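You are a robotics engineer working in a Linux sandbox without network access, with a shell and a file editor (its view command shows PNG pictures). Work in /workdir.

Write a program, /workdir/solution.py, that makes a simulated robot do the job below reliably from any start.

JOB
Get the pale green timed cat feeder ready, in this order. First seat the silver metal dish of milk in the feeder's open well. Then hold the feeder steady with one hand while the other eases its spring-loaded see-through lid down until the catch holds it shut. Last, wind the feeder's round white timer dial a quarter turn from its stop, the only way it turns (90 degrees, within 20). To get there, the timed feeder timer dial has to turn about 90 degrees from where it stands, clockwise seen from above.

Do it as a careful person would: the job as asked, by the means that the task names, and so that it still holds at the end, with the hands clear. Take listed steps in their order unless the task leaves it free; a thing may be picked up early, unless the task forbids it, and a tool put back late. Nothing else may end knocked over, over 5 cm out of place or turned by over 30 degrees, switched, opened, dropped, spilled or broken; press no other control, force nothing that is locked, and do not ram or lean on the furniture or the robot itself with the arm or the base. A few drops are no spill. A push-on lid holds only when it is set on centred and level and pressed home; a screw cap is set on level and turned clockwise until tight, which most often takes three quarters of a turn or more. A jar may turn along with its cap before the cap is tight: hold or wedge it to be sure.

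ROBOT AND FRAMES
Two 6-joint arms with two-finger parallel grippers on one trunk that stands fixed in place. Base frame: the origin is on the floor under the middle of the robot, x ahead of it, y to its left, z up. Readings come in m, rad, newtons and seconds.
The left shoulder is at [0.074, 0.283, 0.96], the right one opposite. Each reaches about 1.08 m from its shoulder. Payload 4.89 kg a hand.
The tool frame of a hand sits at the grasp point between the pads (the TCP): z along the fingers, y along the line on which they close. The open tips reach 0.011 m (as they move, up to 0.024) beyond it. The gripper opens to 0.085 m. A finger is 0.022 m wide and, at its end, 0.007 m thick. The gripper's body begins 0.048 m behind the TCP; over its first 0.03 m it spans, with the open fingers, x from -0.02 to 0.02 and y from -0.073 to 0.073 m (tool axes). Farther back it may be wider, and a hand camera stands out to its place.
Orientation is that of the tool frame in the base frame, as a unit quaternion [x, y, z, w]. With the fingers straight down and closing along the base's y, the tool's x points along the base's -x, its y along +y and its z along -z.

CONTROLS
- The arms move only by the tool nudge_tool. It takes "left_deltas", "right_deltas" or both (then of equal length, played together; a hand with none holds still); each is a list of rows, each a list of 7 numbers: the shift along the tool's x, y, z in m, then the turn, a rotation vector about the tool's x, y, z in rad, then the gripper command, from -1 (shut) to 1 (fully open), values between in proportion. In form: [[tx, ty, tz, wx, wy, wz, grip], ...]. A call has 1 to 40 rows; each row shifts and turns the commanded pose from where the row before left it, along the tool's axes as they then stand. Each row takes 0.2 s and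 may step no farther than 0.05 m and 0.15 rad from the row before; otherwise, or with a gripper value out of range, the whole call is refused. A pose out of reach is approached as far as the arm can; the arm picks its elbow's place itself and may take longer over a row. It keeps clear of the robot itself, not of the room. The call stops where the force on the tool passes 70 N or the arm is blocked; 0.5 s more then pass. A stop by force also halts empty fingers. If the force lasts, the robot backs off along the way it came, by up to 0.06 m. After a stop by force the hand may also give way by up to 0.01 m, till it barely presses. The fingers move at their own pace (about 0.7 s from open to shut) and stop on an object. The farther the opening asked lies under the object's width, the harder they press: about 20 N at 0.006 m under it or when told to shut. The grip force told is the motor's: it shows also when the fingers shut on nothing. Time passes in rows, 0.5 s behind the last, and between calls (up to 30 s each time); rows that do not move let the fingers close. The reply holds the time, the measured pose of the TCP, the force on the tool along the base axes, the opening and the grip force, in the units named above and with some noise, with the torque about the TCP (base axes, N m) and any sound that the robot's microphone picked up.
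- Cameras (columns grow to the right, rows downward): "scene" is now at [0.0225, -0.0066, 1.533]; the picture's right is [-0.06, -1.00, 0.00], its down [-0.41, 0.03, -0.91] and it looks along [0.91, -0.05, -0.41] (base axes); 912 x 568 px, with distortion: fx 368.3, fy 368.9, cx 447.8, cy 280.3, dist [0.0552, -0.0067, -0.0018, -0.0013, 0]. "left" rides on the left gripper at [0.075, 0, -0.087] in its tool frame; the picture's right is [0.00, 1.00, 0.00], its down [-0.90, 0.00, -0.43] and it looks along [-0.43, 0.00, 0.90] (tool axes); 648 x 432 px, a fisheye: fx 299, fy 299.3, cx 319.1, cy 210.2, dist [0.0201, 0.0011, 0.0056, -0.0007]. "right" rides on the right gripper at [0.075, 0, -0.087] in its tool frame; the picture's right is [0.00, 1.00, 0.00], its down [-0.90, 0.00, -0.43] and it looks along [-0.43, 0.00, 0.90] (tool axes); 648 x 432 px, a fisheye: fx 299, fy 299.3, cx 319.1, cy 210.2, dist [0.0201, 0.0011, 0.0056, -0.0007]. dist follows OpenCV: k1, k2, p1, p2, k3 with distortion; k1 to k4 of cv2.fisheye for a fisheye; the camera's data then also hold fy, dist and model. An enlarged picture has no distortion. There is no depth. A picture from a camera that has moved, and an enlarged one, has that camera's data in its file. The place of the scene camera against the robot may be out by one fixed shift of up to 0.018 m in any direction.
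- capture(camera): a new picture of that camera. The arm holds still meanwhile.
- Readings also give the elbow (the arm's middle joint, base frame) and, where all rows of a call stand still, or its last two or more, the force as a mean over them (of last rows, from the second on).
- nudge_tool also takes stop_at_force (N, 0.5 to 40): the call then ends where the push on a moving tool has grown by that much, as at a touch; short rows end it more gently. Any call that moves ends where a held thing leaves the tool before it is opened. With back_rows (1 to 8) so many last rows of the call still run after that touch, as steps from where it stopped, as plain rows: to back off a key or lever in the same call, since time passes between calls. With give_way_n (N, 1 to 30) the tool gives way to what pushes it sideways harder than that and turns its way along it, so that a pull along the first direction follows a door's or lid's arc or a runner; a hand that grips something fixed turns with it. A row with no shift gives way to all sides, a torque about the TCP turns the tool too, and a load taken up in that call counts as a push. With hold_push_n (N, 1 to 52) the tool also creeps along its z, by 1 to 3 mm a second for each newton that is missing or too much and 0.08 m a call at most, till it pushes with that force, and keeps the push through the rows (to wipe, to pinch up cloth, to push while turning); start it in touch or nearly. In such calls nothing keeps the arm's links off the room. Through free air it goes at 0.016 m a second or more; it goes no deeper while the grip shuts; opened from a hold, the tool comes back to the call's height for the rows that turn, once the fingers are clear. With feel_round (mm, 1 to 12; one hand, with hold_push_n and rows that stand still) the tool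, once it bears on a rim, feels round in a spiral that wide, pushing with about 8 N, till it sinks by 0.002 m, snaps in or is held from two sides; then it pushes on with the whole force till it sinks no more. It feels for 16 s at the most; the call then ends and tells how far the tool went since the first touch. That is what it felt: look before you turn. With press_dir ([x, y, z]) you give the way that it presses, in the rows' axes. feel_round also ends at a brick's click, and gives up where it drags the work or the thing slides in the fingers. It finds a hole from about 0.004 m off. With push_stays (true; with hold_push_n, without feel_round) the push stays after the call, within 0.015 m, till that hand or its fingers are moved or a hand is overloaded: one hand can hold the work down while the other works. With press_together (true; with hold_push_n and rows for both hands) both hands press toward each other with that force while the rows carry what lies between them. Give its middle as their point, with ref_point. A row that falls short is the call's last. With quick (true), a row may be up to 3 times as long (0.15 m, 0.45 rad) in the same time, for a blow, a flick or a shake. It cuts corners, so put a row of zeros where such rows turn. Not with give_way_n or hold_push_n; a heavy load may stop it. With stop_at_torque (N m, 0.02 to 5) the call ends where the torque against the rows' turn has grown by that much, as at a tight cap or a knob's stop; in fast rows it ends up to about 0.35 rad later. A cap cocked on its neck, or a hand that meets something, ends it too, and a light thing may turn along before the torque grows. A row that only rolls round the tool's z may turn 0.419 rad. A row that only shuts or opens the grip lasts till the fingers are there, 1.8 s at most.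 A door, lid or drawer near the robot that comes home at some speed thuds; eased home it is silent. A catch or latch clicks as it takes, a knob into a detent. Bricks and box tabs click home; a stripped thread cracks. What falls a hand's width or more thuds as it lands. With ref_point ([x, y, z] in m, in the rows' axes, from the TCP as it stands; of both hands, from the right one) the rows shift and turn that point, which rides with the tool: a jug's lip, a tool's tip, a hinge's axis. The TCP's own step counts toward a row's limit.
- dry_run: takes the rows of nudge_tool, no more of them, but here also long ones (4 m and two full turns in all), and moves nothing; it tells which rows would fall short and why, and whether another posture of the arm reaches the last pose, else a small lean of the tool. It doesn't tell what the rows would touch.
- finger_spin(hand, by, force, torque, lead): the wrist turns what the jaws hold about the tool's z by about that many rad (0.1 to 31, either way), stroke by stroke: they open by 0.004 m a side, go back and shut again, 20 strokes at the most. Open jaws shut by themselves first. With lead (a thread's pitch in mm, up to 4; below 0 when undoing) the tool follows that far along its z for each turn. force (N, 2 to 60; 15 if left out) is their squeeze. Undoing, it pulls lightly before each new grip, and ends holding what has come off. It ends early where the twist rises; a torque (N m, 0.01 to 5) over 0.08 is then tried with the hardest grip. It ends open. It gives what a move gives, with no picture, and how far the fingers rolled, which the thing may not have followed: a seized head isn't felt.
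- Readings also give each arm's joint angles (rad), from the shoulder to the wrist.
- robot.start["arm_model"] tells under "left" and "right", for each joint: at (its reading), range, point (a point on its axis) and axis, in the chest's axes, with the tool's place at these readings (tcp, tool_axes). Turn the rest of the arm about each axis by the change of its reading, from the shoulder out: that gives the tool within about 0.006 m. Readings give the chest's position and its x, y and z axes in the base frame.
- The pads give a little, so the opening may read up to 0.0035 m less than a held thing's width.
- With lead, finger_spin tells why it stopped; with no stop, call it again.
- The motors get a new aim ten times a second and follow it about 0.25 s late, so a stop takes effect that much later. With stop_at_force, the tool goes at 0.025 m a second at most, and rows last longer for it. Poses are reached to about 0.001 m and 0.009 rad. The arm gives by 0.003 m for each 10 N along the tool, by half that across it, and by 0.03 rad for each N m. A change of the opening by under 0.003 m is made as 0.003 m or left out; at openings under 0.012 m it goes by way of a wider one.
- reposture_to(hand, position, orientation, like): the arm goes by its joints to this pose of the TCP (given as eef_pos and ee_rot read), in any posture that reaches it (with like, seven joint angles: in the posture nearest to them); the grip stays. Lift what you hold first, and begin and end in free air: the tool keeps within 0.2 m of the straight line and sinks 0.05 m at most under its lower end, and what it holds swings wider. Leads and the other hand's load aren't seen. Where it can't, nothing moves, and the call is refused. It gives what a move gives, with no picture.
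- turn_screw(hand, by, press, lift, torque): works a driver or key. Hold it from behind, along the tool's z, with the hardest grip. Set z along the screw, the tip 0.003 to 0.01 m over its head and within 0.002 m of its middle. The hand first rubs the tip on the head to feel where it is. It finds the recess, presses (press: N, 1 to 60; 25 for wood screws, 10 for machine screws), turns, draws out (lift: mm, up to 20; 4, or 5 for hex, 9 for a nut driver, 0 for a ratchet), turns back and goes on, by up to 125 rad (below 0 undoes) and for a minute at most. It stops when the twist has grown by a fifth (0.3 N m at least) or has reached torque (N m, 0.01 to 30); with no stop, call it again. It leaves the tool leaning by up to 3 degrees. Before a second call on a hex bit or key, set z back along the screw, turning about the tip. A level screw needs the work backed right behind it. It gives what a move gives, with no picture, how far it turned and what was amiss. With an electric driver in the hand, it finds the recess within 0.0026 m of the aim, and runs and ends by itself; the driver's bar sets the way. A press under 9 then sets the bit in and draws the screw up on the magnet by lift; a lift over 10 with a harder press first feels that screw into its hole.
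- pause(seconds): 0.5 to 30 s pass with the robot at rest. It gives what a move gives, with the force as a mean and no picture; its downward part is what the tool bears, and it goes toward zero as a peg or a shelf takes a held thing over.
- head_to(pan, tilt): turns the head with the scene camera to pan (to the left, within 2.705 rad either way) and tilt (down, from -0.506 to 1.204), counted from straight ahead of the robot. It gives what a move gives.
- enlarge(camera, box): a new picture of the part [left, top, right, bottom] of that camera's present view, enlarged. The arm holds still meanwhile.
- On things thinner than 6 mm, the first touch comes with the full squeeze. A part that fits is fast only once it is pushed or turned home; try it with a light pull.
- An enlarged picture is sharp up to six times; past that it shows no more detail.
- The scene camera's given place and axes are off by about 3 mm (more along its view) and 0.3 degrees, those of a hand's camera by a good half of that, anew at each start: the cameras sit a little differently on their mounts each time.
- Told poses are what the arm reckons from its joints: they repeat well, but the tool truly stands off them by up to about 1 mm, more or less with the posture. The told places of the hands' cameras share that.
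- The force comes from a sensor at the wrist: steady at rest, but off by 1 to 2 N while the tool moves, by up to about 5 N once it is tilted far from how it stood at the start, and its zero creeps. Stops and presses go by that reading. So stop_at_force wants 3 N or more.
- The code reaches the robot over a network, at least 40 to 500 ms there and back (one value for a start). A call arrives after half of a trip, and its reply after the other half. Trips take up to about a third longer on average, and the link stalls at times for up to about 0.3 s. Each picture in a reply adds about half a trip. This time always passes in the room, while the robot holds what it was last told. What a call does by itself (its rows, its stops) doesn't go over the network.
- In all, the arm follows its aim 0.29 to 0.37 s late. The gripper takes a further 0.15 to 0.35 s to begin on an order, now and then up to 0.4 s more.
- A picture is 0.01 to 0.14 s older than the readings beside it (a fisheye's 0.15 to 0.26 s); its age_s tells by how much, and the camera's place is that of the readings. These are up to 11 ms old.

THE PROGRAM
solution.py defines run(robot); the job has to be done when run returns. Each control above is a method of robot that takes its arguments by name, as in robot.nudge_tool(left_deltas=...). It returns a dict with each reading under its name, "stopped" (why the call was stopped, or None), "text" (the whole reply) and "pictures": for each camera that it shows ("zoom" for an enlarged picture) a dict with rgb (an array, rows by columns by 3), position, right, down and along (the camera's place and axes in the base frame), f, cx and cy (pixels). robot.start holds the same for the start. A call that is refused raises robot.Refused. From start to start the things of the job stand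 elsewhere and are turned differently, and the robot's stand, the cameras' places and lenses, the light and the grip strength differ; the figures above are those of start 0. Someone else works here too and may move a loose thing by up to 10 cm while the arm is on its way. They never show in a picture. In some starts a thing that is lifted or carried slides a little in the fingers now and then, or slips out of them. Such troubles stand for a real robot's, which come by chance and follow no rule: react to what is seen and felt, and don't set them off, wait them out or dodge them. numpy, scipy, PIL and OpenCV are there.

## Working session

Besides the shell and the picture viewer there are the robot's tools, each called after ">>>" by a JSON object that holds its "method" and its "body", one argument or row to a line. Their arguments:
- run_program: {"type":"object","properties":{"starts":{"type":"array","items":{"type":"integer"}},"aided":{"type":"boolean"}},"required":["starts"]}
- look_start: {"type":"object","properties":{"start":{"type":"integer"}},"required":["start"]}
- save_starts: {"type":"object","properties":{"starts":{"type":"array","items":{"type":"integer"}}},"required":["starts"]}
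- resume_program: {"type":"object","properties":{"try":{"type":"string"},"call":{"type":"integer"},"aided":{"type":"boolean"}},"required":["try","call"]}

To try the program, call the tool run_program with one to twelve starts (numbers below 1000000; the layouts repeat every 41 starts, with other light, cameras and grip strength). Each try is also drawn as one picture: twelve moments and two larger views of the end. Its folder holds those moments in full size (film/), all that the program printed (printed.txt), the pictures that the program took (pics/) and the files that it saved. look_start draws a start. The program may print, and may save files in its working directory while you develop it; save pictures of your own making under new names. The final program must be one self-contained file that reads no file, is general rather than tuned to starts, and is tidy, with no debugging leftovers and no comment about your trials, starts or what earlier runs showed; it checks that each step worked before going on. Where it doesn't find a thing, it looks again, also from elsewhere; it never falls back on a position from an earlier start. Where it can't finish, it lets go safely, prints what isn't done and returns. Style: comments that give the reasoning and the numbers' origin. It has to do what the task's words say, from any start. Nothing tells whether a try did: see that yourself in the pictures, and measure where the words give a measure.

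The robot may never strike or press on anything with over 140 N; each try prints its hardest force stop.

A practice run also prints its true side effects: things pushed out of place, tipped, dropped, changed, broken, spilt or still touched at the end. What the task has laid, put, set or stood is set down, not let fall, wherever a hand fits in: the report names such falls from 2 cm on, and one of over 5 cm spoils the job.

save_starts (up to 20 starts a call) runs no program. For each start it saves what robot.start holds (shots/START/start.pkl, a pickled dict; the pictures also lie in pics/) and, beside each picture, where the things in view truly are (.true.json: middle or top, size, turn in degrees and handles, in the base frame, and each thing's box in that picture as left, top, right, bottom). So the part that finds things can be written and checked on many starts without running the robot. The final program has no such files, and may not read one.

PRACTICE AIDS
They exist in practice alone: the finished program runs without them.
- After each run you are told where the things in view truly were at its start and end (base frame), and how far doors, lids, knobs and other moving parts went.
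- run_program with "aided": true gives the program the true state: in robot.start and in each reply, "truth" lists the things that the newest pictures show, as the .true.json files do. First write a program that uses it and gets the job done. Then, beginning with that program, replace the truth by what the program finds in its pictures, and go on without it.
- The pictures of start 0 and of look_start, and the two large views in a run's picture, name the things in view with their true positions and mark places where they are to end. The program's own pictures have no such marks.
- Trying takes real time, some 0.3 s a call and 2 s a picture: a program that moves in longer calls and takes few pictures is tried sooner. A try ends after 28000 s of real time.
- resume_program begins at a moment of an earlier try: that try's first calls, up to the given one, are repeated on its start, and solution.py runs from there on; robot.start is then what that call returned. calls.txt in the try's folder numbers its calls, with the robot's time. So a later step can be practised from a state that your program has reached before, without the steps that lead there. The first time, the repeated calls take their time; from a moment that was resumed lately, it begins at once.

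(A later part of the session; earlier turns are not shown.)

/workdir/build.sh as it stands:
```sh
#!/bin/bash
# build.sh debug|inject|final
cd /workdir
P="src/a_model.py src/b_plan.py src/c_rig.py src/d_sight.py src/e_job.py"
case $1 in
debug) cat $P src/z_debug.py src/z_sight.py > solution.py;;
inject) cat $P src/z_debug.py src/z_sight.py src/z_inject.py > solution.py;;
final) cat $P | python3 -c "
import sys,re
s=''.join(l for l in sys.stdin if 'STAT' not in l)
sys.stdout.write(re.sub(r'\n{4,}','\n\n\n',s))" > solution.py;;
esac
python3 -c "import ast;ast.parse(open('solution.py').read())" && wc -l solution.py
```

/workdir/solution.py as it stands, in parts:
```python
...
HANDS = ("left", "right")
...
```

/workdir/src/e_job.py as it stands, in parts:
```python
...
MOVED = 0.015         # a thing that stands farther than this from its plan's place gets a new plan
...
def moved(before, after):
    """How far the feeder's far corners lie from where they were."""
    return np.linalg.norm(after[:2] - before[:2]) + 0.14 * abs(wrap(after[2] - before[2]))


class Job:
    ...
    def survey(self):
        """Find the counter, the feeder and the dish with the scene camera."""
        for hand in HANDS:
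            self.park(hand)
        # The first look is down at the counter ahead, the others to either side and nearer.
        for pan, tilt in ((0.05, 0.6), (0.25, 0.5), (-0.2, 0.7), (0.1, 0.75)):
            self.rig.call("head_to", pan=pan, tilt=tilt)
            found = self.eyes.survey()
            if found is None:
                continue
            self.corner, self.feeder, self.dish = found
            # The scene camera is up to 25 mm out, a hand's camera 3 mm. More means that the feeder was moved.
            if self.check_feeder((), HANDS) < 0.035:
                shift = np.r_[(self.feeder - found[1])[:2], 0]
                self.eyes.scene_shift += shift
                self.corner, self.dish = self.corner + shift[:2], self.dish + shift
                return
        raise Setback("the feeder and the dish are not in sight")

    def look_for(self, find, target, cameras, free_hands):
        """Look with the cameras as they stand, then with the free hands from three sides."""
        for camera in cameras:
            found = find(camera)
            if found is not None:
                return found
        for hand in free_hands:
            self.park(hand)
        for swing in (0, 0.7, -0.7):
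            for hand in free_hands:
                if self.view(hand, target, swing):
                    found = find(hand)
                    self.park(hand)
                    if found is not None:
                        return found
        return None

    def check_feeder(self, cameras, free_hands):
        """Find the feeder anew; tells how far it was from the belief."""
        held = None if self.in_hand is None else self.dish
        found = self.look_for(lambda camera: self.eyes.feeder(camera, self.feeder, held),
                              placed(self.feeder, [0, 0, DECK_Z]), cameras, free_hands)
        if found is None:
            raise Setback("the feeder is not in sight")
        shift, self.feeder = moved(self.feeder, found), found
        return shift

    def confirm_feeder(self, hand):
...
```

```bash
cd /workdir; python3 - <<'EOF'
p='src/e_job.py'; s=open(p).read()
def rep(a,b):
    global s
    assert s.count(a)==1,a
    s=s.replace(a,b)
rep('''            if self.check_feeder((), HANDS) < 0.035:
                shift = np.r_[(self.feeder - found[1])[:2], 0]
''','''            self.feeder = self.find_feeder((), HANDS)
            if moved(found[1], self.feeder) < 0.035:
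                shift = np.r_[(self.feeder - found[1])[:2], 0]
''')
rep('''    def check_feeder(self, cameras, free_hands):
        """Find the feeder anew; tells how far it was from the belief."""
        held =''','''    def find_feeder(self, cameras, free_hands):
        held =''')
rep('''        shift, self.feeder = moved(self.feeder, found), found
        return shift
''','''        return found

    def check_feeder(self, cameras, free_hands):
        """Find the feeder anew; tells how far it was from the belief."""
        found = self.find_feeder(cameras, free_hands)
        shift = moved(self.feeder, found)
        # Each point of view has an error of its own, so looks that agree are averaged.
        self.feeder = (self.feeder + found) / 2 if shift < MOVED else found
        return shift
''')
open(p,'w').write(s)
EOF
./build.sh final; cp solution.py sol_final_v2.py; sed -n '/^# -* the job/,/# -- the dish/p' solution.py
```

```text
1448 solution.py
# ------------------------------------------------------------------ the job

PARK = {hand: (np.array([0.45, side * 0.40, 1.15]), pointing(-side * 0.5, 0.5))
        for hand, side in (("left", 1), ("right", -1))}    # out of the scene camera's view of the work
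TOUCH = 5             # N: above the force sensor's error on the move
LIGHT_TOUCH = 4       # N: enough at a creep
LID_PRESS = 7         # N: to be sure that the lid is home
BLOCKED = 10          # N: far more than the lid's spring
HOLD_PUSH = 8         # N: several times what the lid takes
MOVED = 0.015         # a thing that stands farther than this from its plan's place gets a new plan
DIAL_RUN = rad(4)     # the timer runs back by this much a second, once it is let go
DIAL_AIM = rad(100)   # so it stands at a quarter turn when the hand is clear, 2.5 s later
DIAL_LEAST = rad(92)  # short of this, another stroke is worth its while
ATTEMPTS = 6          # for each step


def moved(before, after):
    """How far the feeder's far corners lie from where they were."""
    return np.linalg.norm(after[:2] - before[:2]) + 0.14 * abs(wrap(after[2] - before[2]))


class Job:
    """What is believed of the things, and the steps. A step that fails raises Setback and may be called again."""

    def __init__(self, robot):
        self.rig = Rig(robot)
        self.arms = self.rig.arms
        self.eyes = Eyes(self.rig)
        self.rng = np.random.default_rng(0)
        self.corner = self.feeder = self.dish = None
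        self.dish_up = UP
        self.in_hand = self.trail = None       # the held dish's foot in the tool frame; the way it has come
        self.lid_angle = LID_OPEN

    # -- going places

    def solids(self):
        # Until the counter is found, all ahead of the robot counts as filled to the open lid's height.
        solids = [box((0.6, -2, 0), (2, 2, 1.03))] if self.corner is None else room_solids(self.corner)
        if self.feeder is not None:
            solids += feeder_solids(self.feeder, self.lid_angle)
        if self.dish is not None:
            solids.append(post(self.dish, DISH_R, self.dish[2] + DISH_HEIGHT))
        return solids

    def travel(self, hand, position, axes, jaw):
        """Take an empty hand to a pose by a way that touches nothing."""
        rig, arm = self.rig, self.arms[hand]
        start, goal = rig.posture(hand).joints, arm.solve(position, axes)[0]
        # The fingers shut before they set out; they may open on the way, if it is a long one.
        if jaw < rig.jaws[hand] or np.abs(goal - start).max() < 0.3:
            rig.set_jaw(hand, jaw)
        _, plan = best_plan({hand: partial(plan_way, arm, start, goal, jaw, self.solids(),
                                           rig.posture(OTHER[hand]), self.rng)}, attempts=4)
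        if plan is None:
            raise Setback(f"the {hand} hand has no free way")
        rig.jaws[hand] = jaw
        if not rig.follow(hand, *arm.pose(curve(start, goal, plan.values, 60)[1:])):
            raise Setback(f"the {hand} hand was held up on its way")

    def park(self, hand):
        if np.linalg.norm(self.rig.pose(hand)[0] - PARK[hand][0]) > 0.02:
            self.travel(hand, *PARK[hand], self.rig.jaws[hand])

    def view(self, hand, target, swing):
        """Bring a hand's camera over a place; tells whether it has a pose for that."""
        arm = self.arms[hand]
        plan = plan_view(arm, target, arm.bearing(target) + swing, self.solids(),
                         self.rig.posture(OTHER[hand]), self.corner, self.rng)
        if plan.worst < 0.3:
            return False
        self.travel(hand, *view_pose(plan.values, target), JAW_MAX)
        return True

    def leave(self, hand, jaw, **options):
        """Open the fingers and take the hand up and back, in one call."""
        position, axes = self.rig.pose(hand)
        back = 0.04 * unit((self.arms[hand].base - position) * [1, 1, 0])
        way = position + np.array([0 * UP, DIAL_RISE * UP, (DIAL_RISE + 0.03) * UP + back])
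        rows = still_rows(jaw) + rows_along(*resample(way, np.array([axes] * 3), 0.04), jaw)
        self.rig.play(hand, rows, **options)

    def let_go(self):
        """Take both hands off the work."""
        for hand in HANDS:
            if self.rig.pose(hand)[0][2] < DECK_Z + LID_LENGTH:
                self.leave(hand, DIAL_JAW if self.holds_dial(hand) else self.rig.jaws[hand], stop_at_force=BLOCKED)

    # -- finding things

    def survey(self):
        """Find the counter, the feeder and the dish with the scene camera."""
        for hand in HANDS:
            self.park(hand)
        # The first look is down at the counter ahead, the others to either side and nearer.
        for pan, tilt in ((0.05, 0.6), (0.25, 0.5), (-0.2, 0.7), (0.1, 0.75)):
            self.rig.call("head_to", pan=pan, tilt=tilt)
            found = self.eyes.survey()
            if found is None:
                continue
            self.corner, self.feeder, self.dish = found
            # The scene camera is up to 25 mm out, a hand's camera 3 mm. More means that the feeder was moved.
            self.feeder = self.find_feeder((), HANDS)
            if moved(found[1], self.feeder) < 0.035:
                shift = np.r_[(self.feeder - found[1])[:2], 0]
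                self.eyes.scene_shift += shift
                self.corner, self.dish = self.corner + shift[:2], self.dish + shift
                return
        raise Setback("the feeder and the dish are not in sight")

    def look_for(self, find, target, cameras, free_hands):
        """Look with the cameras as they stand, then with the free hands from three sides."""
        for camera in cameras:
            found = find(camera)
            if found is not None:
                return found
        for hand in free_hands:
            self.park(hand)
        for swing in (0, 0.7, -0.7):
            for hand in free_hands:
                if self.view(hand, target, swing):
                    found = find(hand)
                    self.park(hand)
                    if found is not None:
                        return found
        return None

    def find_feeder(self, cameras, free_hands):
        held = None if self.in_hand is None else self.dish
        found = self.look_for(lambda camera: self.eyes.feeder(camera, self.feeder, held),
                              placed(self.feeder, [0, 0, DECK_Z]), cameras, free_hands)
        if found is None:
            raise Setback("the feeder is not in sight")
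        return found

    def check_feeder(self, cameras, free_hands):
        """Find the feeder anew; tells how far it was from the belief."""
        found = self.find_feeder(cameras, free_hands)
        shift = moved(self.feeder, found)
        # Each point of view has an error of its own, so looks that agree are averaged.
        self.feeder = (self.feeder + found) / 2 if shift < MOVED else found
        return shift

    def confirm_feeder(self, hand):
        """A last look before a hand closes in: a small error is corrected, a greater one wants a new plan."""
        if self.check_feeder((hand, "scene"), (OTHER[hand],)) > MOVED:
            raise Setback("the feeder has moved")

    def check_dish(self, *cameras):
        """Find the dish anew, when no hand holds it; tells how far it was from the belief."""
        found = (self.look_for(lambda camera: self.eyes.dish(camera, self.dish), self.dish, cameras, HANDS)
                 or self.eyes.dish("scene", np.r_[WORK, SCALE_Z], WORK_HALF.max()))
        if found is None:
            raise Setback("the dish is not in sight")
        shift = np.linalg.norm(found[0] - self.dish)
        self.dish, self.dish_up = found
        return shift

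    # -- the dish
```

>>> {"method": "run_program", "body": {
  "starts": [37,38,39,74,71,57,58,59,60,61,63,64]
}}

```text
start 37: the program ran to its end; ended at 136 s after 49 calls; force stops 0; side effects: none; picture: runs/028_start37/film.png
truly, at the start (base frame, m): feeder dish middle [0.807, -0.15, 0.838], turned -90.0 degrees; timed feeder well top [0.843, 0.112, 0.811], turned -157.0 degrees; timed feeder middle [0.828, 0.149, 0.83], turned -157.0 degrees; timed feeder lid middle [0.882, 0.018, 0.942], turned to 105.0 degrees (shut 0.0, open 105.0); timed feeder timer dial middle [0.828, 0.239, 0.872], turned to 0.0 degrees (shut 0.0, open 240.0); timed feeder catch key middle [0.751, 0.204, 0.863], slid to -0.0 (shut 0.0, open 0.002); food scale tare button middle [0.703, -0.205, 0.819], slid to -0.0 (shut 0.0, open 0.002)
truly, at the end (base frame, m): feeder dish middle [0.845, 0.108, 0.831], turned -92.0 degrees; timed feeder well top [0.844, 0.111, 0.811], turned -158.0 degrees; timed feeder middle [0.829, 0.148, 0.83], turned -158.0 degrees; timed feeder lid middle [0.844, 0.11, 0.865], turned to -0.0 degrees (shut 0.0, open 105.0); timed feeder timer dial middle [0.83, 0.238, 0.872], turned to 92.4 degrees (shut 0.0, open 240.0); timed feeder catch key middle [0.752, 0.203, 0.863], slid to -0.0 (shut 0.0, open 0.002); cat basket middle [0.915, 0.615, 0.947], turned -90.0 degrees; food scale middle [0.789, -0.15, 0.809], turned -90.0 degrees; kibble jar middle [1.037, -0.1, 0.87], turned -90.0 degrees
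truly, parts that move: timed feeder lid turns from 0 (shut) to 105 (open) degrees: 105 at the start, -0 to 105 on the way, -0 at the end; timed feeder timer dial turns from 0 (shut) to 240 (open) degrees: 0 at the start, 0 to 99.8 on the way, 92.4 at the end; timed feeder catch key slides from 0 (shut) to 2 (open) mm: -0 at the start, -0 to -0 on the way, -0 at the end; food scale tare button slides from 0 (shut) to 2 (open) mm: -0 at the start, -0 to -0 on the way, -0 at the end; left cat cabinet door turns from 0 (shut) to 105 (open) degrees: 0 at the start, 0 to 0 on the way, 0 at the end

start 38: the program ran to its end; ended at 126 s after 49 calls; force stops 0; side effects: none; picture: runs/028_start38/film.png
truly, at the start (base frame, m): feeder dish middle [0.845, -0.275, 0.838], turned -90.0 degrees; timed feeder well top [0.873, 0.122, 0.811], turned -73.0 degrees; timed feeder middle [0.835, 0.11, 0.83], turned -73.0 degrees; timed feeder lid middle [0.971, 0.15, 0.942], turned to 105.0 degrees (shut 0.0, open 105.0); timed feeder timer dial middle [0.745, 0.119, 0.872], turned to 0.0 degrees (shut 0.0, open 240.0); food scale tare button middle [0.741, -0.33, 0.819], slid to -0.0 (shut 0.0, open 0.002)
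truly, at the end (base frame, m): feeder dish middle [0.875, 0.129, 0.831], turned -96.0 degrees; timed feeder well top [0.873, 0.121, 0.811], turned -73.0 degrees; timed feeder middle [0.835, 0.109, 0.83], turned -73.0 degrees; timed feeder lid middle [0.874, 0.121, 0.865], turned to -0.0 degrees (shut 0.0, open 105.0); timed feeder timer dial middle [0.745, 0.118, 0.872], turned to 93.0 degrees (shut 0.0, open 240.0); timed feeder catch key middle [0.773, 0.038, 0.863], slid to -0.0 (shut 0.0, open 0.002); food scale tare button middle [0.741, -0.33, 0.819], slid to -0.0 (shut 0.0, open 0.002); kibble jar middle [1.037, -0.15, 0.87], turned -90.0 degrees
truly, parts that move: timed feeder lid turns from 0 (shut) to 105 (open) degrees: 105 at the start, -0 to 105 on the way, -0 at the end; timed feeder timer dial turns from 0 (shut) to 240 (open) degrees: 0 at the start, 0 to 100.1 on the way, 93 at the end; food scale tare button slides from 0 (shut) to 2 (open) mm: -0 at the start, -0 to -0 on the way, -0 at the end; timed feeder catch key slides from 0 (shut) to 2 (open) mm: -0 at the start, -0 to -0 on the way, -0 at the end; spinning cat toy power switch turns from 0 (shut) to 24 (open) degrees: -0 at the start, -0 to -0 on the way, -0 at the end; spinning cat toy arm turns from 0 (shut) to 360 (open) degrees: 0 at the start, 0 to 0 on the way, 0 at the end

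start 39: the program ran to its end; ended at 132 s after 50 calls; force stops 0; side effects: none; picture: runs/028_start39/film.png
truly, at the start (base frame, m): feeder dish middle [0.845, -0.12, 0.838], turned -90.0 degrees; timed feeder well top [0.927, 0.148, 0.811], turned 2.0 degrees; timed feeder middle [0.929, 0.108, 0.83], turned 2.0 degrees; timed feeder lid middle [0.924, 0.249, 0.942], turned to 105.0 degrees (shut 0.0, open 105.0); timed feeder timer dial middle [0.898, 0.023, 0.872], turned to 0.0 degrees (shut 0.0, open 240.0)
truly, at the end (base frame, m): feeder dish middle [0.93, 0.146, 0.831], turned -76.0 degrees; timed feeder well top [0.927, 0.147, 0.811], turned 2.0 degrees; timed feeder middle [0.929, 0.107, 0.83], turned 2.0 degrees; timed feeder lid middle [0.928, 0.148, 0.865], turned to -0.0 degrees (shut 0.0, open 105.0); timed feeder timer dial middle [0.897, 0.023, 0.872], turned to 92.6 degrees (shut 0.0, open 240.0); timed feeder catch key middle [0.982, 0.029, 0.863], slid to -0.0 (shut 0.0, open 0.002); food scale middle [0.827, -0.12, 0.809], turned -90.0 degrees; kibble jar middle [1.037, -0.15, 0.87], turned -90.0 degrees; food scale tare button middle [0.741, -0.175, 0.819], slid to -0.0 (shut 0.0, open 0.002); water jug middle [1.027, -0.301, 0.872], turned -90.0 degrees; food bowl middle [0.787, -0.33, 0.821], turned -90.0 degrees
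truly, parts that move: timed feeder lid turns from 0 (shut) to 105 (open) degrees: 105 at the start, -0 to 105 on the way, -0 at the end; timed feeder timer dial turns from 0 (shut) to 240 (open) degrees: 0 at the start, 0 to 99.8 on the way, 92.6 at the end; timed feeder catch key slides from 0 (shut) to 2 (open) mm: -0 at the start, -0 to -0 on the way, -0 at the end; food scale tare button slides from 0 (shut) to 2 (open) mm: -0 at the start, -0 to -0 on the way, -0 at the end

start 74: the program ran to its end; ended at 133 s after 49 calls; force stops 0; side effects: none; picture: runs/028_start74/film.png
truly, at the start (base frame, m): feeder dish middle [0.845, -0.245, 0.838], turned -90.0 degrees; timed feeder middle [0.835, 0.082, 0.83], turned 82.0 degrees; timed feeder lid middle [0.695, 0.101, 0.942], turned to 105.0 degrees (shut 0.0, open 105.0); timed feeder timer dial middle [0.913, 0.036, 0.872], turned to 0.0 degrees (shut 0.0, open 240.0)
truly, at the end (base frame, m): feeder dish middle [0.798, 0.088, 0.831], turned -46.0 degrees; timed feeder well top [0.796, 0.087, 0.811], turned 83.0 degrees; timed feeder middle [0.836, 0.083, 0.83], turned 83.0 degrees; timed feeder lid middle [0.795, 0.088, 0.865], turned to -0.0 degrees (shut 0.0, open 105.0); timed feeder timer dial middle [0.914, 0.038, 0.872], turned to 93.6 degrees (shut 0.0, open 240.0); timed feeder catch key middle [0.921, 0.123, 0.863], slid to -0.0 (shut 0.0, open 0.002); kibble jar middle [1.037, -0.15, 0.87], turned -90.0 degrees; food scale middle [0.827, -0.245, 0.809], turned -90.0 degrees; food scale tare button middle [0.741, -0.3, 0.819], slid to -0.0 (shut 0.0, open 0.002)
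truly, parts that move: timed feeder lid turns from 0 (shut) to 105 (open) degrees: 105 at the start, -0 to 105 on the way, -0 at the end; timed feeder timer dial turns from 0 (shut) to 240 (open) degrees: 0 at the start, 0 to 101 on the way, 93.6 at the end; timed feeder catch key slides from 0 (shut) to 2 (open) mm: -0 at the start, -0 to -0 on the way, -0 at the end; food scale tare button slides from 0 (shut) to 2 (open) mm: -0 at the start, -0 to -0 on the way, -0 at the end; spinning cat toy arm turns from 0 (shut) to 360 (open) degrees: 0 at the start, 0 to 0 on the way, 0 at the end; spinning cat toy power switch turns from 0 (shut) to 24 (open) degrees: -0 at the start, -0 to -0 on the way, -0 at the end; left cat cabinet door turns from 0 (shut) to 105 (open) degrees: 0 at the start, 0 to 0 on the way, 0 at the end

start 71: the program ran to its end; ended at 122 s after 48 calls; force stops 0; side effects: none; picture: runs/028_start71/film.png
truly, at the start (base frame, m): feeder dish middle [0.845, -0.02, 0.838], turned -90.0 degrees; timed feeder well top [0.765, 0.216, 0.811], turned 105.0 degrees; timed feeder middle [0.804, 0.227, 0.83], turned 105.0 degrees; timed feeder lid middle [0.667, 0.19, 0.942], turned to 105.0 degrees (shut 0.0, open 105.0); timed feeder timer dial middle [0.893, 0.215, 0.872], turned to 0.0 degrees (shut 0.0, open 240.0)
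truly, at the end (base frame, m): feeder dish middle [0.764, 0.212, 0.831], turned -100.0 degrees; timed feeder well top [0.767, 0.216, 0.811], turned 105.0 degrees; timed feeder middle [0.805, 0.226, 0.83], turned 105.0 degrees; timed feeder lid middle [0.765, 0.216, 0.865], turned to -0.0 degrees (shut 0.0, open 105.0); timed feeder timer dial middle [0.895, 0.214, 0.872], turned to 91.8 degrees (shut 0.0, open 240.0); timed feeder catch key middle [0.87, 0.295, 0.863], slid to -0.0 (shut 0.0, open 0.002); food scale middle [0.827, -0.02, 0.809], turned -90.0 degrees; kibble jar middle [1.037, -0.05, 0.87], turned -90.0 degrees; food scale tare button middle [0.741, -0.075, 0.819], slid to -0.0 (shut 0.0, open 0.002); cat basket middle [0.915, 0.665, 0.947], turned -90.0 degrees
truly, parts that move: timed feeder lid turns from 0 (shut) to 105 (open) degrees: 105 at the start, -0 to 105 on the way, -0 at the end; timed feeder timer dial turns from 0 (shut) to 240 (open) degrees: 0 at the start, 0 to 99.4 on the way, 91.8 at the end; timed feeder catch key slides from 0 (shut) to 2 (open) mm: -0 at the start, -0 to -0 on the way, -0 at the end; food scale tare button slides from 0 (shut) to 2 (open) mm: -0 at the start, -0 to -0 on the way, -0 at the end

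start 57: the program ran to its end; ended at 127 s after 50 calls; force stops 0; side effects: none; picture: runs/028_start57/film.png
truly, at the start (base frame, m): feeder dish middle [0.796, -0.1, 0.838], turned -90.0 degrees; timed feeder well top [0.951, 0.193, 0.811], turned -29.0 degrees; timed feeder middle [0.932, 0.158, 0.83], turned -29.0 degrees; timed feeder lid middle [1.001, 0.282, 0.942], turned to 105.0 degrees (shut 0.0, open 105.0); timed feeder timer dial middle [0.861, 0.102, 0.872], turned to 0.0 degrees (shut 0.0, open 240.0); food scale tare button middle [0.692, -0.155, 0.819], slid to -0.0 (shut 0.0, open 0.002); food scale middle [0.778, -0.1, 0.809], turned -90.0 degrees; food bowl middle [0.738, -0.31, 0.821], turned -90.0 degrees
truly, at the end (base frame, m): feeder dish middle [0.955, 0.195, 0.831], turned -87.0 degrees; timed feeder well top [0.953, 0.193, 0.811], turned -28.0 degrees; timed feeder middle [0.934, 0.158, 0.83], turned -28.0 degrees; timed feeder lid middle [0.955, 0.194, 0.865], turned to -0.0 degrees (shut 0.0, open 105.0); timed feeder timer dial middle [0.864, 0.102, 0.872], turned to 93.5 degrees (shut 0.0, open 240.0); timed feeder catch key middle [0.94, 0.064, 0.863], slid to -0.0 (shut 0.0, open 0.002); food scale middle [0.778, -0.1, 0.809], turned -90.0 degrees; kibble jar middle [1.037, -0.05, 0.87], turned -90.0 degrees; food scale tare button middle [0.692, -0.155, 0.819], slid to -0.0 (shut 0.0, open 0.002); water jug middle [0.978, -0.28, 0.872], turned -90.0 degrees
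truly, parts that move: timed feeder lid turns from 0 (shut) to 105 (open) degrees: 105 at the start, -0 to 105 on the way, -0 at the end; timed feeder timer dial turns from 0 (shut) to 240 (open) degrees: 0 at the start, 0 to 100.3 on the way, 93.5 at the end; food scale tare button slides from 0 (shut) to 2 (open) mm: -0 at the start, -0 to -0 on the way, -0 at the end; timed feeder catch key slides from 0 (shut) to 2 (open) mm: -0 at the start, -0 to -0 on the way, -0 at the end

start 58: the program ran to its end; ended at 127 s after 48 calls; force stops 0; side effects: none; picture: runs/028_start58/film.png
truly, at the start (base frame, m): feeder dish middle [0.845, -0.153, 0.838], turned -90.0 degrees; timed feeder well top [0.81, 0.198, 0.811], turned -91.0 degrees; timed feeder middle [0.77, 0.199, 0.83], turned -91.0 degrees; timed feeder lid middle [0.912, 0.196, 0.942], turned to 105.0 degrees (shut 0.0, open 105.0); timed feeder timer dial middle [0.688, 0.235, 0.872], turned to 0.0 degrees (shut 0.0, open 240.0); timed feeder catch key middle [0.689, 0.15, 0.863], slid to -0.0 (shut 0.0, open 0.002)
truly, at the end (base frame, m): feeder dish middle [0.808, 0.196, 0.831], turned -92.0 degrees; timed feeder well top [0.809, 0.198, 0.811], turned -90.0 degrees; timed feeder middle [0.769, 0.198, 0.83], turned -90.0 degrees; timed feeder lid middle [0.81, 0.197, 0.865], turned to -0.0 degrees (shut 0.0, open 105.0); timed feeder timer dial middle [0.686, 0.234, 0.872], turned to 93.1 degrees (shut 0.0, open 240.0); timed feeder catch key middle [0.689, 0.149, 0.863], slid to -0.0 (shut 0.0, open 0.002)
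truly, parts that move: timed feeder lid turns from 0 (shut) to 105 (open) degrees: 105 at the start, -0 to 105 on the way, -0 at the end; timed feeder timer dial turns from 0 (shut) to 240 (open) degrees: 0 at the start, 0 to 100.2 on the way, 93.1 at the end; timed feeder catch key slides from 0 (shut) to 2 (open) mm: -0 at the start, -0 to -0 on the way, -0 at the end; food scale tare button slides from 0 (shut) to 2 (open) mm: -0 at the start, -0 to -0 on the way, -0 at the end

start 59: the program ran to its end; ended at 132 s after 49 calls; force stops 0; side effects: none; picture: runs/028_start59/film.png
truly, at the start (base frame, m): feeder dish middle [0.845, -0.266, 0.838], turned -90.0 degrees; timed feeder well top [0.889, 0.12, 0.811], turned -35.0 degrees; timed feeder middle [0.866, 0.087, 0.83], turned -35.0 degrees; timed feeder lid middle [0.948, 0.203, 0.942], turned to 105.0 degrees (shut 0.0, open 105.0); timed feeder timer dial middle [0.79, 0.039, 0.872], turned to 0.0 degrees (shut 0.0, open 240.0); cat basket middle [0.915, 0.565, 0.947], turned -90.0 degrees
truly, at the end (base frame, m): feeder dish middle [0.889, 0.123, 0.831], turned -88.0 degrees; timed feeder well top [0.889, 0.12, 0.811], turned -35.0 degrees; timed feeder middle [0.866, 0.087, 0.83], turned -35.0 degrees; timed feeder lid middle [0.89, 0.12, 0.865], turned to -0.0 degrees (shut 0.0, open 105.0); timed feeder timer dial middle [0.79, 0.039, 0.872], turned to 93.1 degrees (shut 0.0, open 240.0); timed feeder catch key middle [0.861, -0.007, 0.863], slid to -0.0 (shut 0.0, open 0.002); kibble jar middle [1.037, -0.15, 0.87], turned -90.0 degrees; food scale middle [0.827, -0.266, 0.809], turned -90.0 degrees; food scale tare button middle [0.741, -0.321, 0.819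], slid to -0.0 (shut 0.0, open 0.002)
truly, parts that move: timed feeder lid turns from 0 (shut) to 105 (open) degrees: 105 at the start, -0 to 105 on the way, -0 at the end; timed feeder timer dial turns from 0 (shut) to 240 (open) degrees: 0 at the start, 0 to 100.1 on the way, 93.1 at the end; food scale tare button slides from 0 (shut) to 2 (open) mm: -0 at the start, -0 to -0 on the way, -0 at the end; timed feeder catch key slides from 0 (shut) to 2 (open) mm: -0 at the start, -0 to -0 on the way, -0 at the end; spinning cat toy power switch turns from 0 (shut) to 24 (open) degrees: -0 at the start, -0 to -0 on the way, -0 at the end; spinning cat toy arm turns from 0 (shut) to 360 (open) degrees: 0 at the start, 0 to 0 on the way, 0 at the end

start 60: the program ran to its end; ended at 114 s after 49 calls; force stops 0; side effects: none; picture: runs/028_start60/film.png
truly, at the start (base frame, m): feeder dish middle [0.795, -0.078, 0.838], turned -90.0 degrees; timed feeder well top [0.761, 0.193, 0.811], turned 6.0 degrees; timed feeder middle [0.765, 0.153, 0.83], turned 6.0 degrees; timed feeder lid middle [0.751, 0.294, 0.942], turned to 105.0 degrees (shut 0.0, open 105.0); timed feeder timer dial middle [0.739, 0.067, 0.872], turned to 0.0 degrees (shut 0.0, open 240.0)
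truly, at the end (base frame, m): feeder dish middle [0.763, 0.191, 0.831], turned -97.0 degrees; timed feeder well top [0.76, 0.192, 0.811], turned 6.0 degrees; timed feeder middle [0.765, 0.152, 0.83], turned 6.0 degrees; timed feeder lid middle [0.761, 0.193, 0.865], turned to -0.0 degrees (shut 0.0, open 105.0); timed feeder timer dial middle [0.738, 0.066, 0.872], turned to 92.8 degrees (shut 0.0, open 240.0); timed feeder catch key middle [0.822, 0.078, 0.863], slid to -0.0 (shut 0.0, open 0.002); food scale middle [0.777, -0.078, 0.809], turned -90.0 degrees; food scale tare button middle [0.691, -0.133, 0.819], slid to -0.0 (shut 0.0, open 0.002); kibble jar middle [0.987, -0.1, 0.87], turned -90.0 degrees; food bowl middle [0.737, -0.288, 0.821], turned -90.0 degrees; water jug middle [0.977, -0.258, 0.872], turned -90.0 degrees
truly, parts that move: timed feeder lid turns from 0 (shut) to 105 (open) degrees: 105 at the start, -0 to 105 on the way, -0 at the end; timed feeder timer dial turns from 0 (shut) to 240 (open) degrees: 0 at the start, 0 to 99.8 on the way, 92.8 at the end; timed feeder catch key slides from 0 (shut) to 2 (open) mm: -0 at the start, -0 to -0 on the way, -0 at the end; food scale tare button slides from 0 (shut) to 2 (open) mm: -0 at the start, -0 to -0 on the way, -0 at the end; left cat cabinet door turns from 0 (shut) to 105 (open) degrees: 0 at the start, 0 to 0 on the way, 0 at the end

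start 61: the program ran to its end; ended at 138 s after 52 calls; force stops 0; side effects: none; picture: runs/028_start61/film.png
truly, at the start (base frame, m): feeder dish middle [0.791, -0.2, 0.838], turned -90.0 degrees; timed feeder well top [0.871, 0.07, 0.811], turned -130.0 degrees; timed feeder middle [0.84, 0.096, 0.83], turned -130.0 degrees; timed feeder lid middle [0.947, 0.004, 0.942], turned to 105.0 degrees (shut 0.0, open 105.0); timed feeder timer dial middle [0.799, 0.176, 0.872], turned to 0.0 degrees (shut 0.0, open 240.0); timed feeder catch key middle [0.747, 0.109, 0.863], slid to -0.0 (shut 0.0, open 0.002)
truly, at the end (base frame, m): feeder dish middle [0.874, 0.07, 0.831], turned -94.0 degrees; timed feeder well top [0.871, 0.071, 0.811], turned -131.0 degrees; timed feeder middle [0.841, 0.097, 0.83], turned -131.0 degrees; timed feeder lid middle [0.872, 0.069, 0.865], turned to -0.0 degrees (shut 0.0, open 105.0); timed feeder timer dial middle [0.801, 0.178, 0.872], turned to 88.9 degrees (shut 0.0, open 240.0); timed feeder catch key middle [0.748, 0.111, 0.863], slid to -0.0 (shut 0.0, open 0.002); cat basket middle [0.915, 0.565, 0.947], turned -90.0 degrees; food scale middle [0.773, -0.2, 0.809], turned -90.0 degrees; food scale tare button middle [0.687, -0.255, 0.819], slid to -0.0 (shut 0.0, open 0.002); food bowl middle [0.733, -0.41, 0.821], turned -90.0 degrees
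truly, parts that move: timed feeder lid turns from 0 (shut) to 105 (open) degrees: 105 at the start, -0 to 105 on the way, -0 at the end; timed feeder timer dial turns from 0 (shut) to 240 (open) degrees: 0 at the start, 0 to 99.2 on the way, 88.9 at the end; timed feeder catch key slides from 0 (shut) to 2 (open) mm: -0 at the start, -0 to -0 on the way, -0 at the end; food scale tare button slides from 0 (shut) to 2 (open) mm: -0 at the start, -0 to -0 on the way, -0 at the end; left cat cabinet door turns from 0 (shut) to 105 (open) degrees: 0 at the start, 0 to 0 on the way, 0 at the end

start 63: the program ran to its end; ended at 118 s after 49 calls; force stops 0; side effects: none; picture: runs/028_start63/film.png
truly, at the start (base frame, m): feeder dish middle [0.942, -0.15, 0.838], turned -90.0 degrees; timed feeder well top [0.839, 0.098, 0.811], turned 111.0 degrees; timed feeder middle [0.876, 0.112, 0.83], turned 111.0 degrees; timed feeder lid middle [0.743, 0.062, 0.942], turned to 105.0 degrees (shut 0.0, open 105.0); timed feeder timer dial middle [0.966, 0.109, 0.872], turned to 0.0 degrees (shut 0.0, open 240.0)
truly, at the end (base frame, m): feeder dish middle [0.838, 0.1, 0.831], turned -16.0 degrees; timed feeder well top [0.837, 0.097, 0.811], turned 111.0 degrees; timed feeder middle [0.875, 0.111, 0.83], turned 111.0 degrees; timed feeder lid middle [0.836, 0.098, 0.865], turned to -0.0 degrees (shut 0.0, open 105.0); timed feeder timer dial middle [0.965, 0.108, 0.872], turned to 92.3 degrees (shut 0.0, open 240.0); timed feeder catch key middle [0.932, 0.186, 0.863], slid to -0.0 (shut 0.0, open 0.002); kibble jar middle [1.087, -0.1, 0.87], turned -90.0 degrees; food scale middle [0.924, -0.15, 0.809], turned -90.0 degrees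; food scale tare button middle [0.838, -0.205, 0.819], slid to -0.0 (shut 0.0, open 0.002)
truly, parts that move: timed feeder lid turns from 0 (shut) to 105 (open) degrees: 105 at the start, -0 to 105 on the way, -0 at the end; timed feeder timer dial turns from 0 (shut) to 240 (open) degrees: 0 at the start, 0 to 99.2 on the way, 92.3 at the end; timed feeder catch key slides from 0 (shut) to 2 (open) mm: -0 at the start, -0 to -0 on the way, -0 at the end; food scale tare button slides from 0 (shut) to 2 (open) mm: -0 at the start, -0 to -0 on the way, -0 at the end; left cat cabinet door turns from 0 (shut) to 105 (open) degrees: 0 at the start, 0 to 0 on the way, 0 at the end

start 64: the program ran to its end; ended at 144 s after 50 calls; force stops 0; side effects: none; picture: runs/028_start64/film.png
truly, at the start (base frame, m): feeder dish middle [0.795, -0.097, 0.838], turned -90.0 degrees; timed feeder well top [0.841, 0.14, 0.811], turned -72.0 degrees; timed feeder middle [0.803, 0.128, 0.83], turned -72.0 degrees; timed feeder lid middle [0.938, 0.17, 0.942], turned to 105.0 degrees (shut 0.0, open 105.0); timed feeder timer dial middle [0.713, 0.136, 0.872], turned to 0.0 degrees (shut 0.0, open 240.0); food scale tare button middle [0.691, -0.152, 0.819], slid to -0.0 (shut 0.0, open 0.002); food bowl middle [0.737, -0.307, 0.821], turned -90.0 degrees; food scale middle [0.777, -0.097, 0.809], turned -90.0 degrees; timed feeder catch key middle [0.742, 0.056, 0.863], slid to -0.0 (shut 0.0, open 0.002)
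truly, at the end (base frame, m): feeder dish middle [0.835, 0.139, 0.831], turned -93.0 degrees; timed feeder well top [0.838, 0.14, 0.811], turned -72.0 degrees; timed feeder middle [0.8, 0.128, 0.83], turned -72.0 degrees; timed feeder lid middle [0.839, 0.14, 0.865], turned to -0.0 degrees (shut 0.0, open 105.0); timed feeder timer dial middle [0.71, 0.135, 0.872], turned to 93.4 degrees (shut 0.0, open 240.0); timed feeder catch key middle [0.739, 0.055, 0.863], slid to -0.0 (shut 0.0, open 0.002); food scale middle [0.777, -0.097, 0.809], turned -90.0 degrees; food scale tare button middle [0.691, -0.152, 0.819], slid to -0.0 (shut 0.0, open 0.002); kibble jar middle [0.987, -0.1, 0.87], turned -90.0 degrees
truly, parts that move: timed feeder lid turns from 0 (shut) to 105 (open) degrees: 105 at the start, -0 to 105 on the way, -0 at the end; timed feeder timer dial turns from 0 (shut) to 240 (open) degrees: 0 at the start, 0 to 100.8 on the way, 93.4 at the end; food scale tare button slides from 0 (shut) to 2 (open) mm: -0 at the start, -0 to -0 on the way, -0 at the end; timed feeder catch key slides from 0 (shut) to 2 (open) mm: -0 at the start, -0 to -0 on the way, -0 at the end
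```

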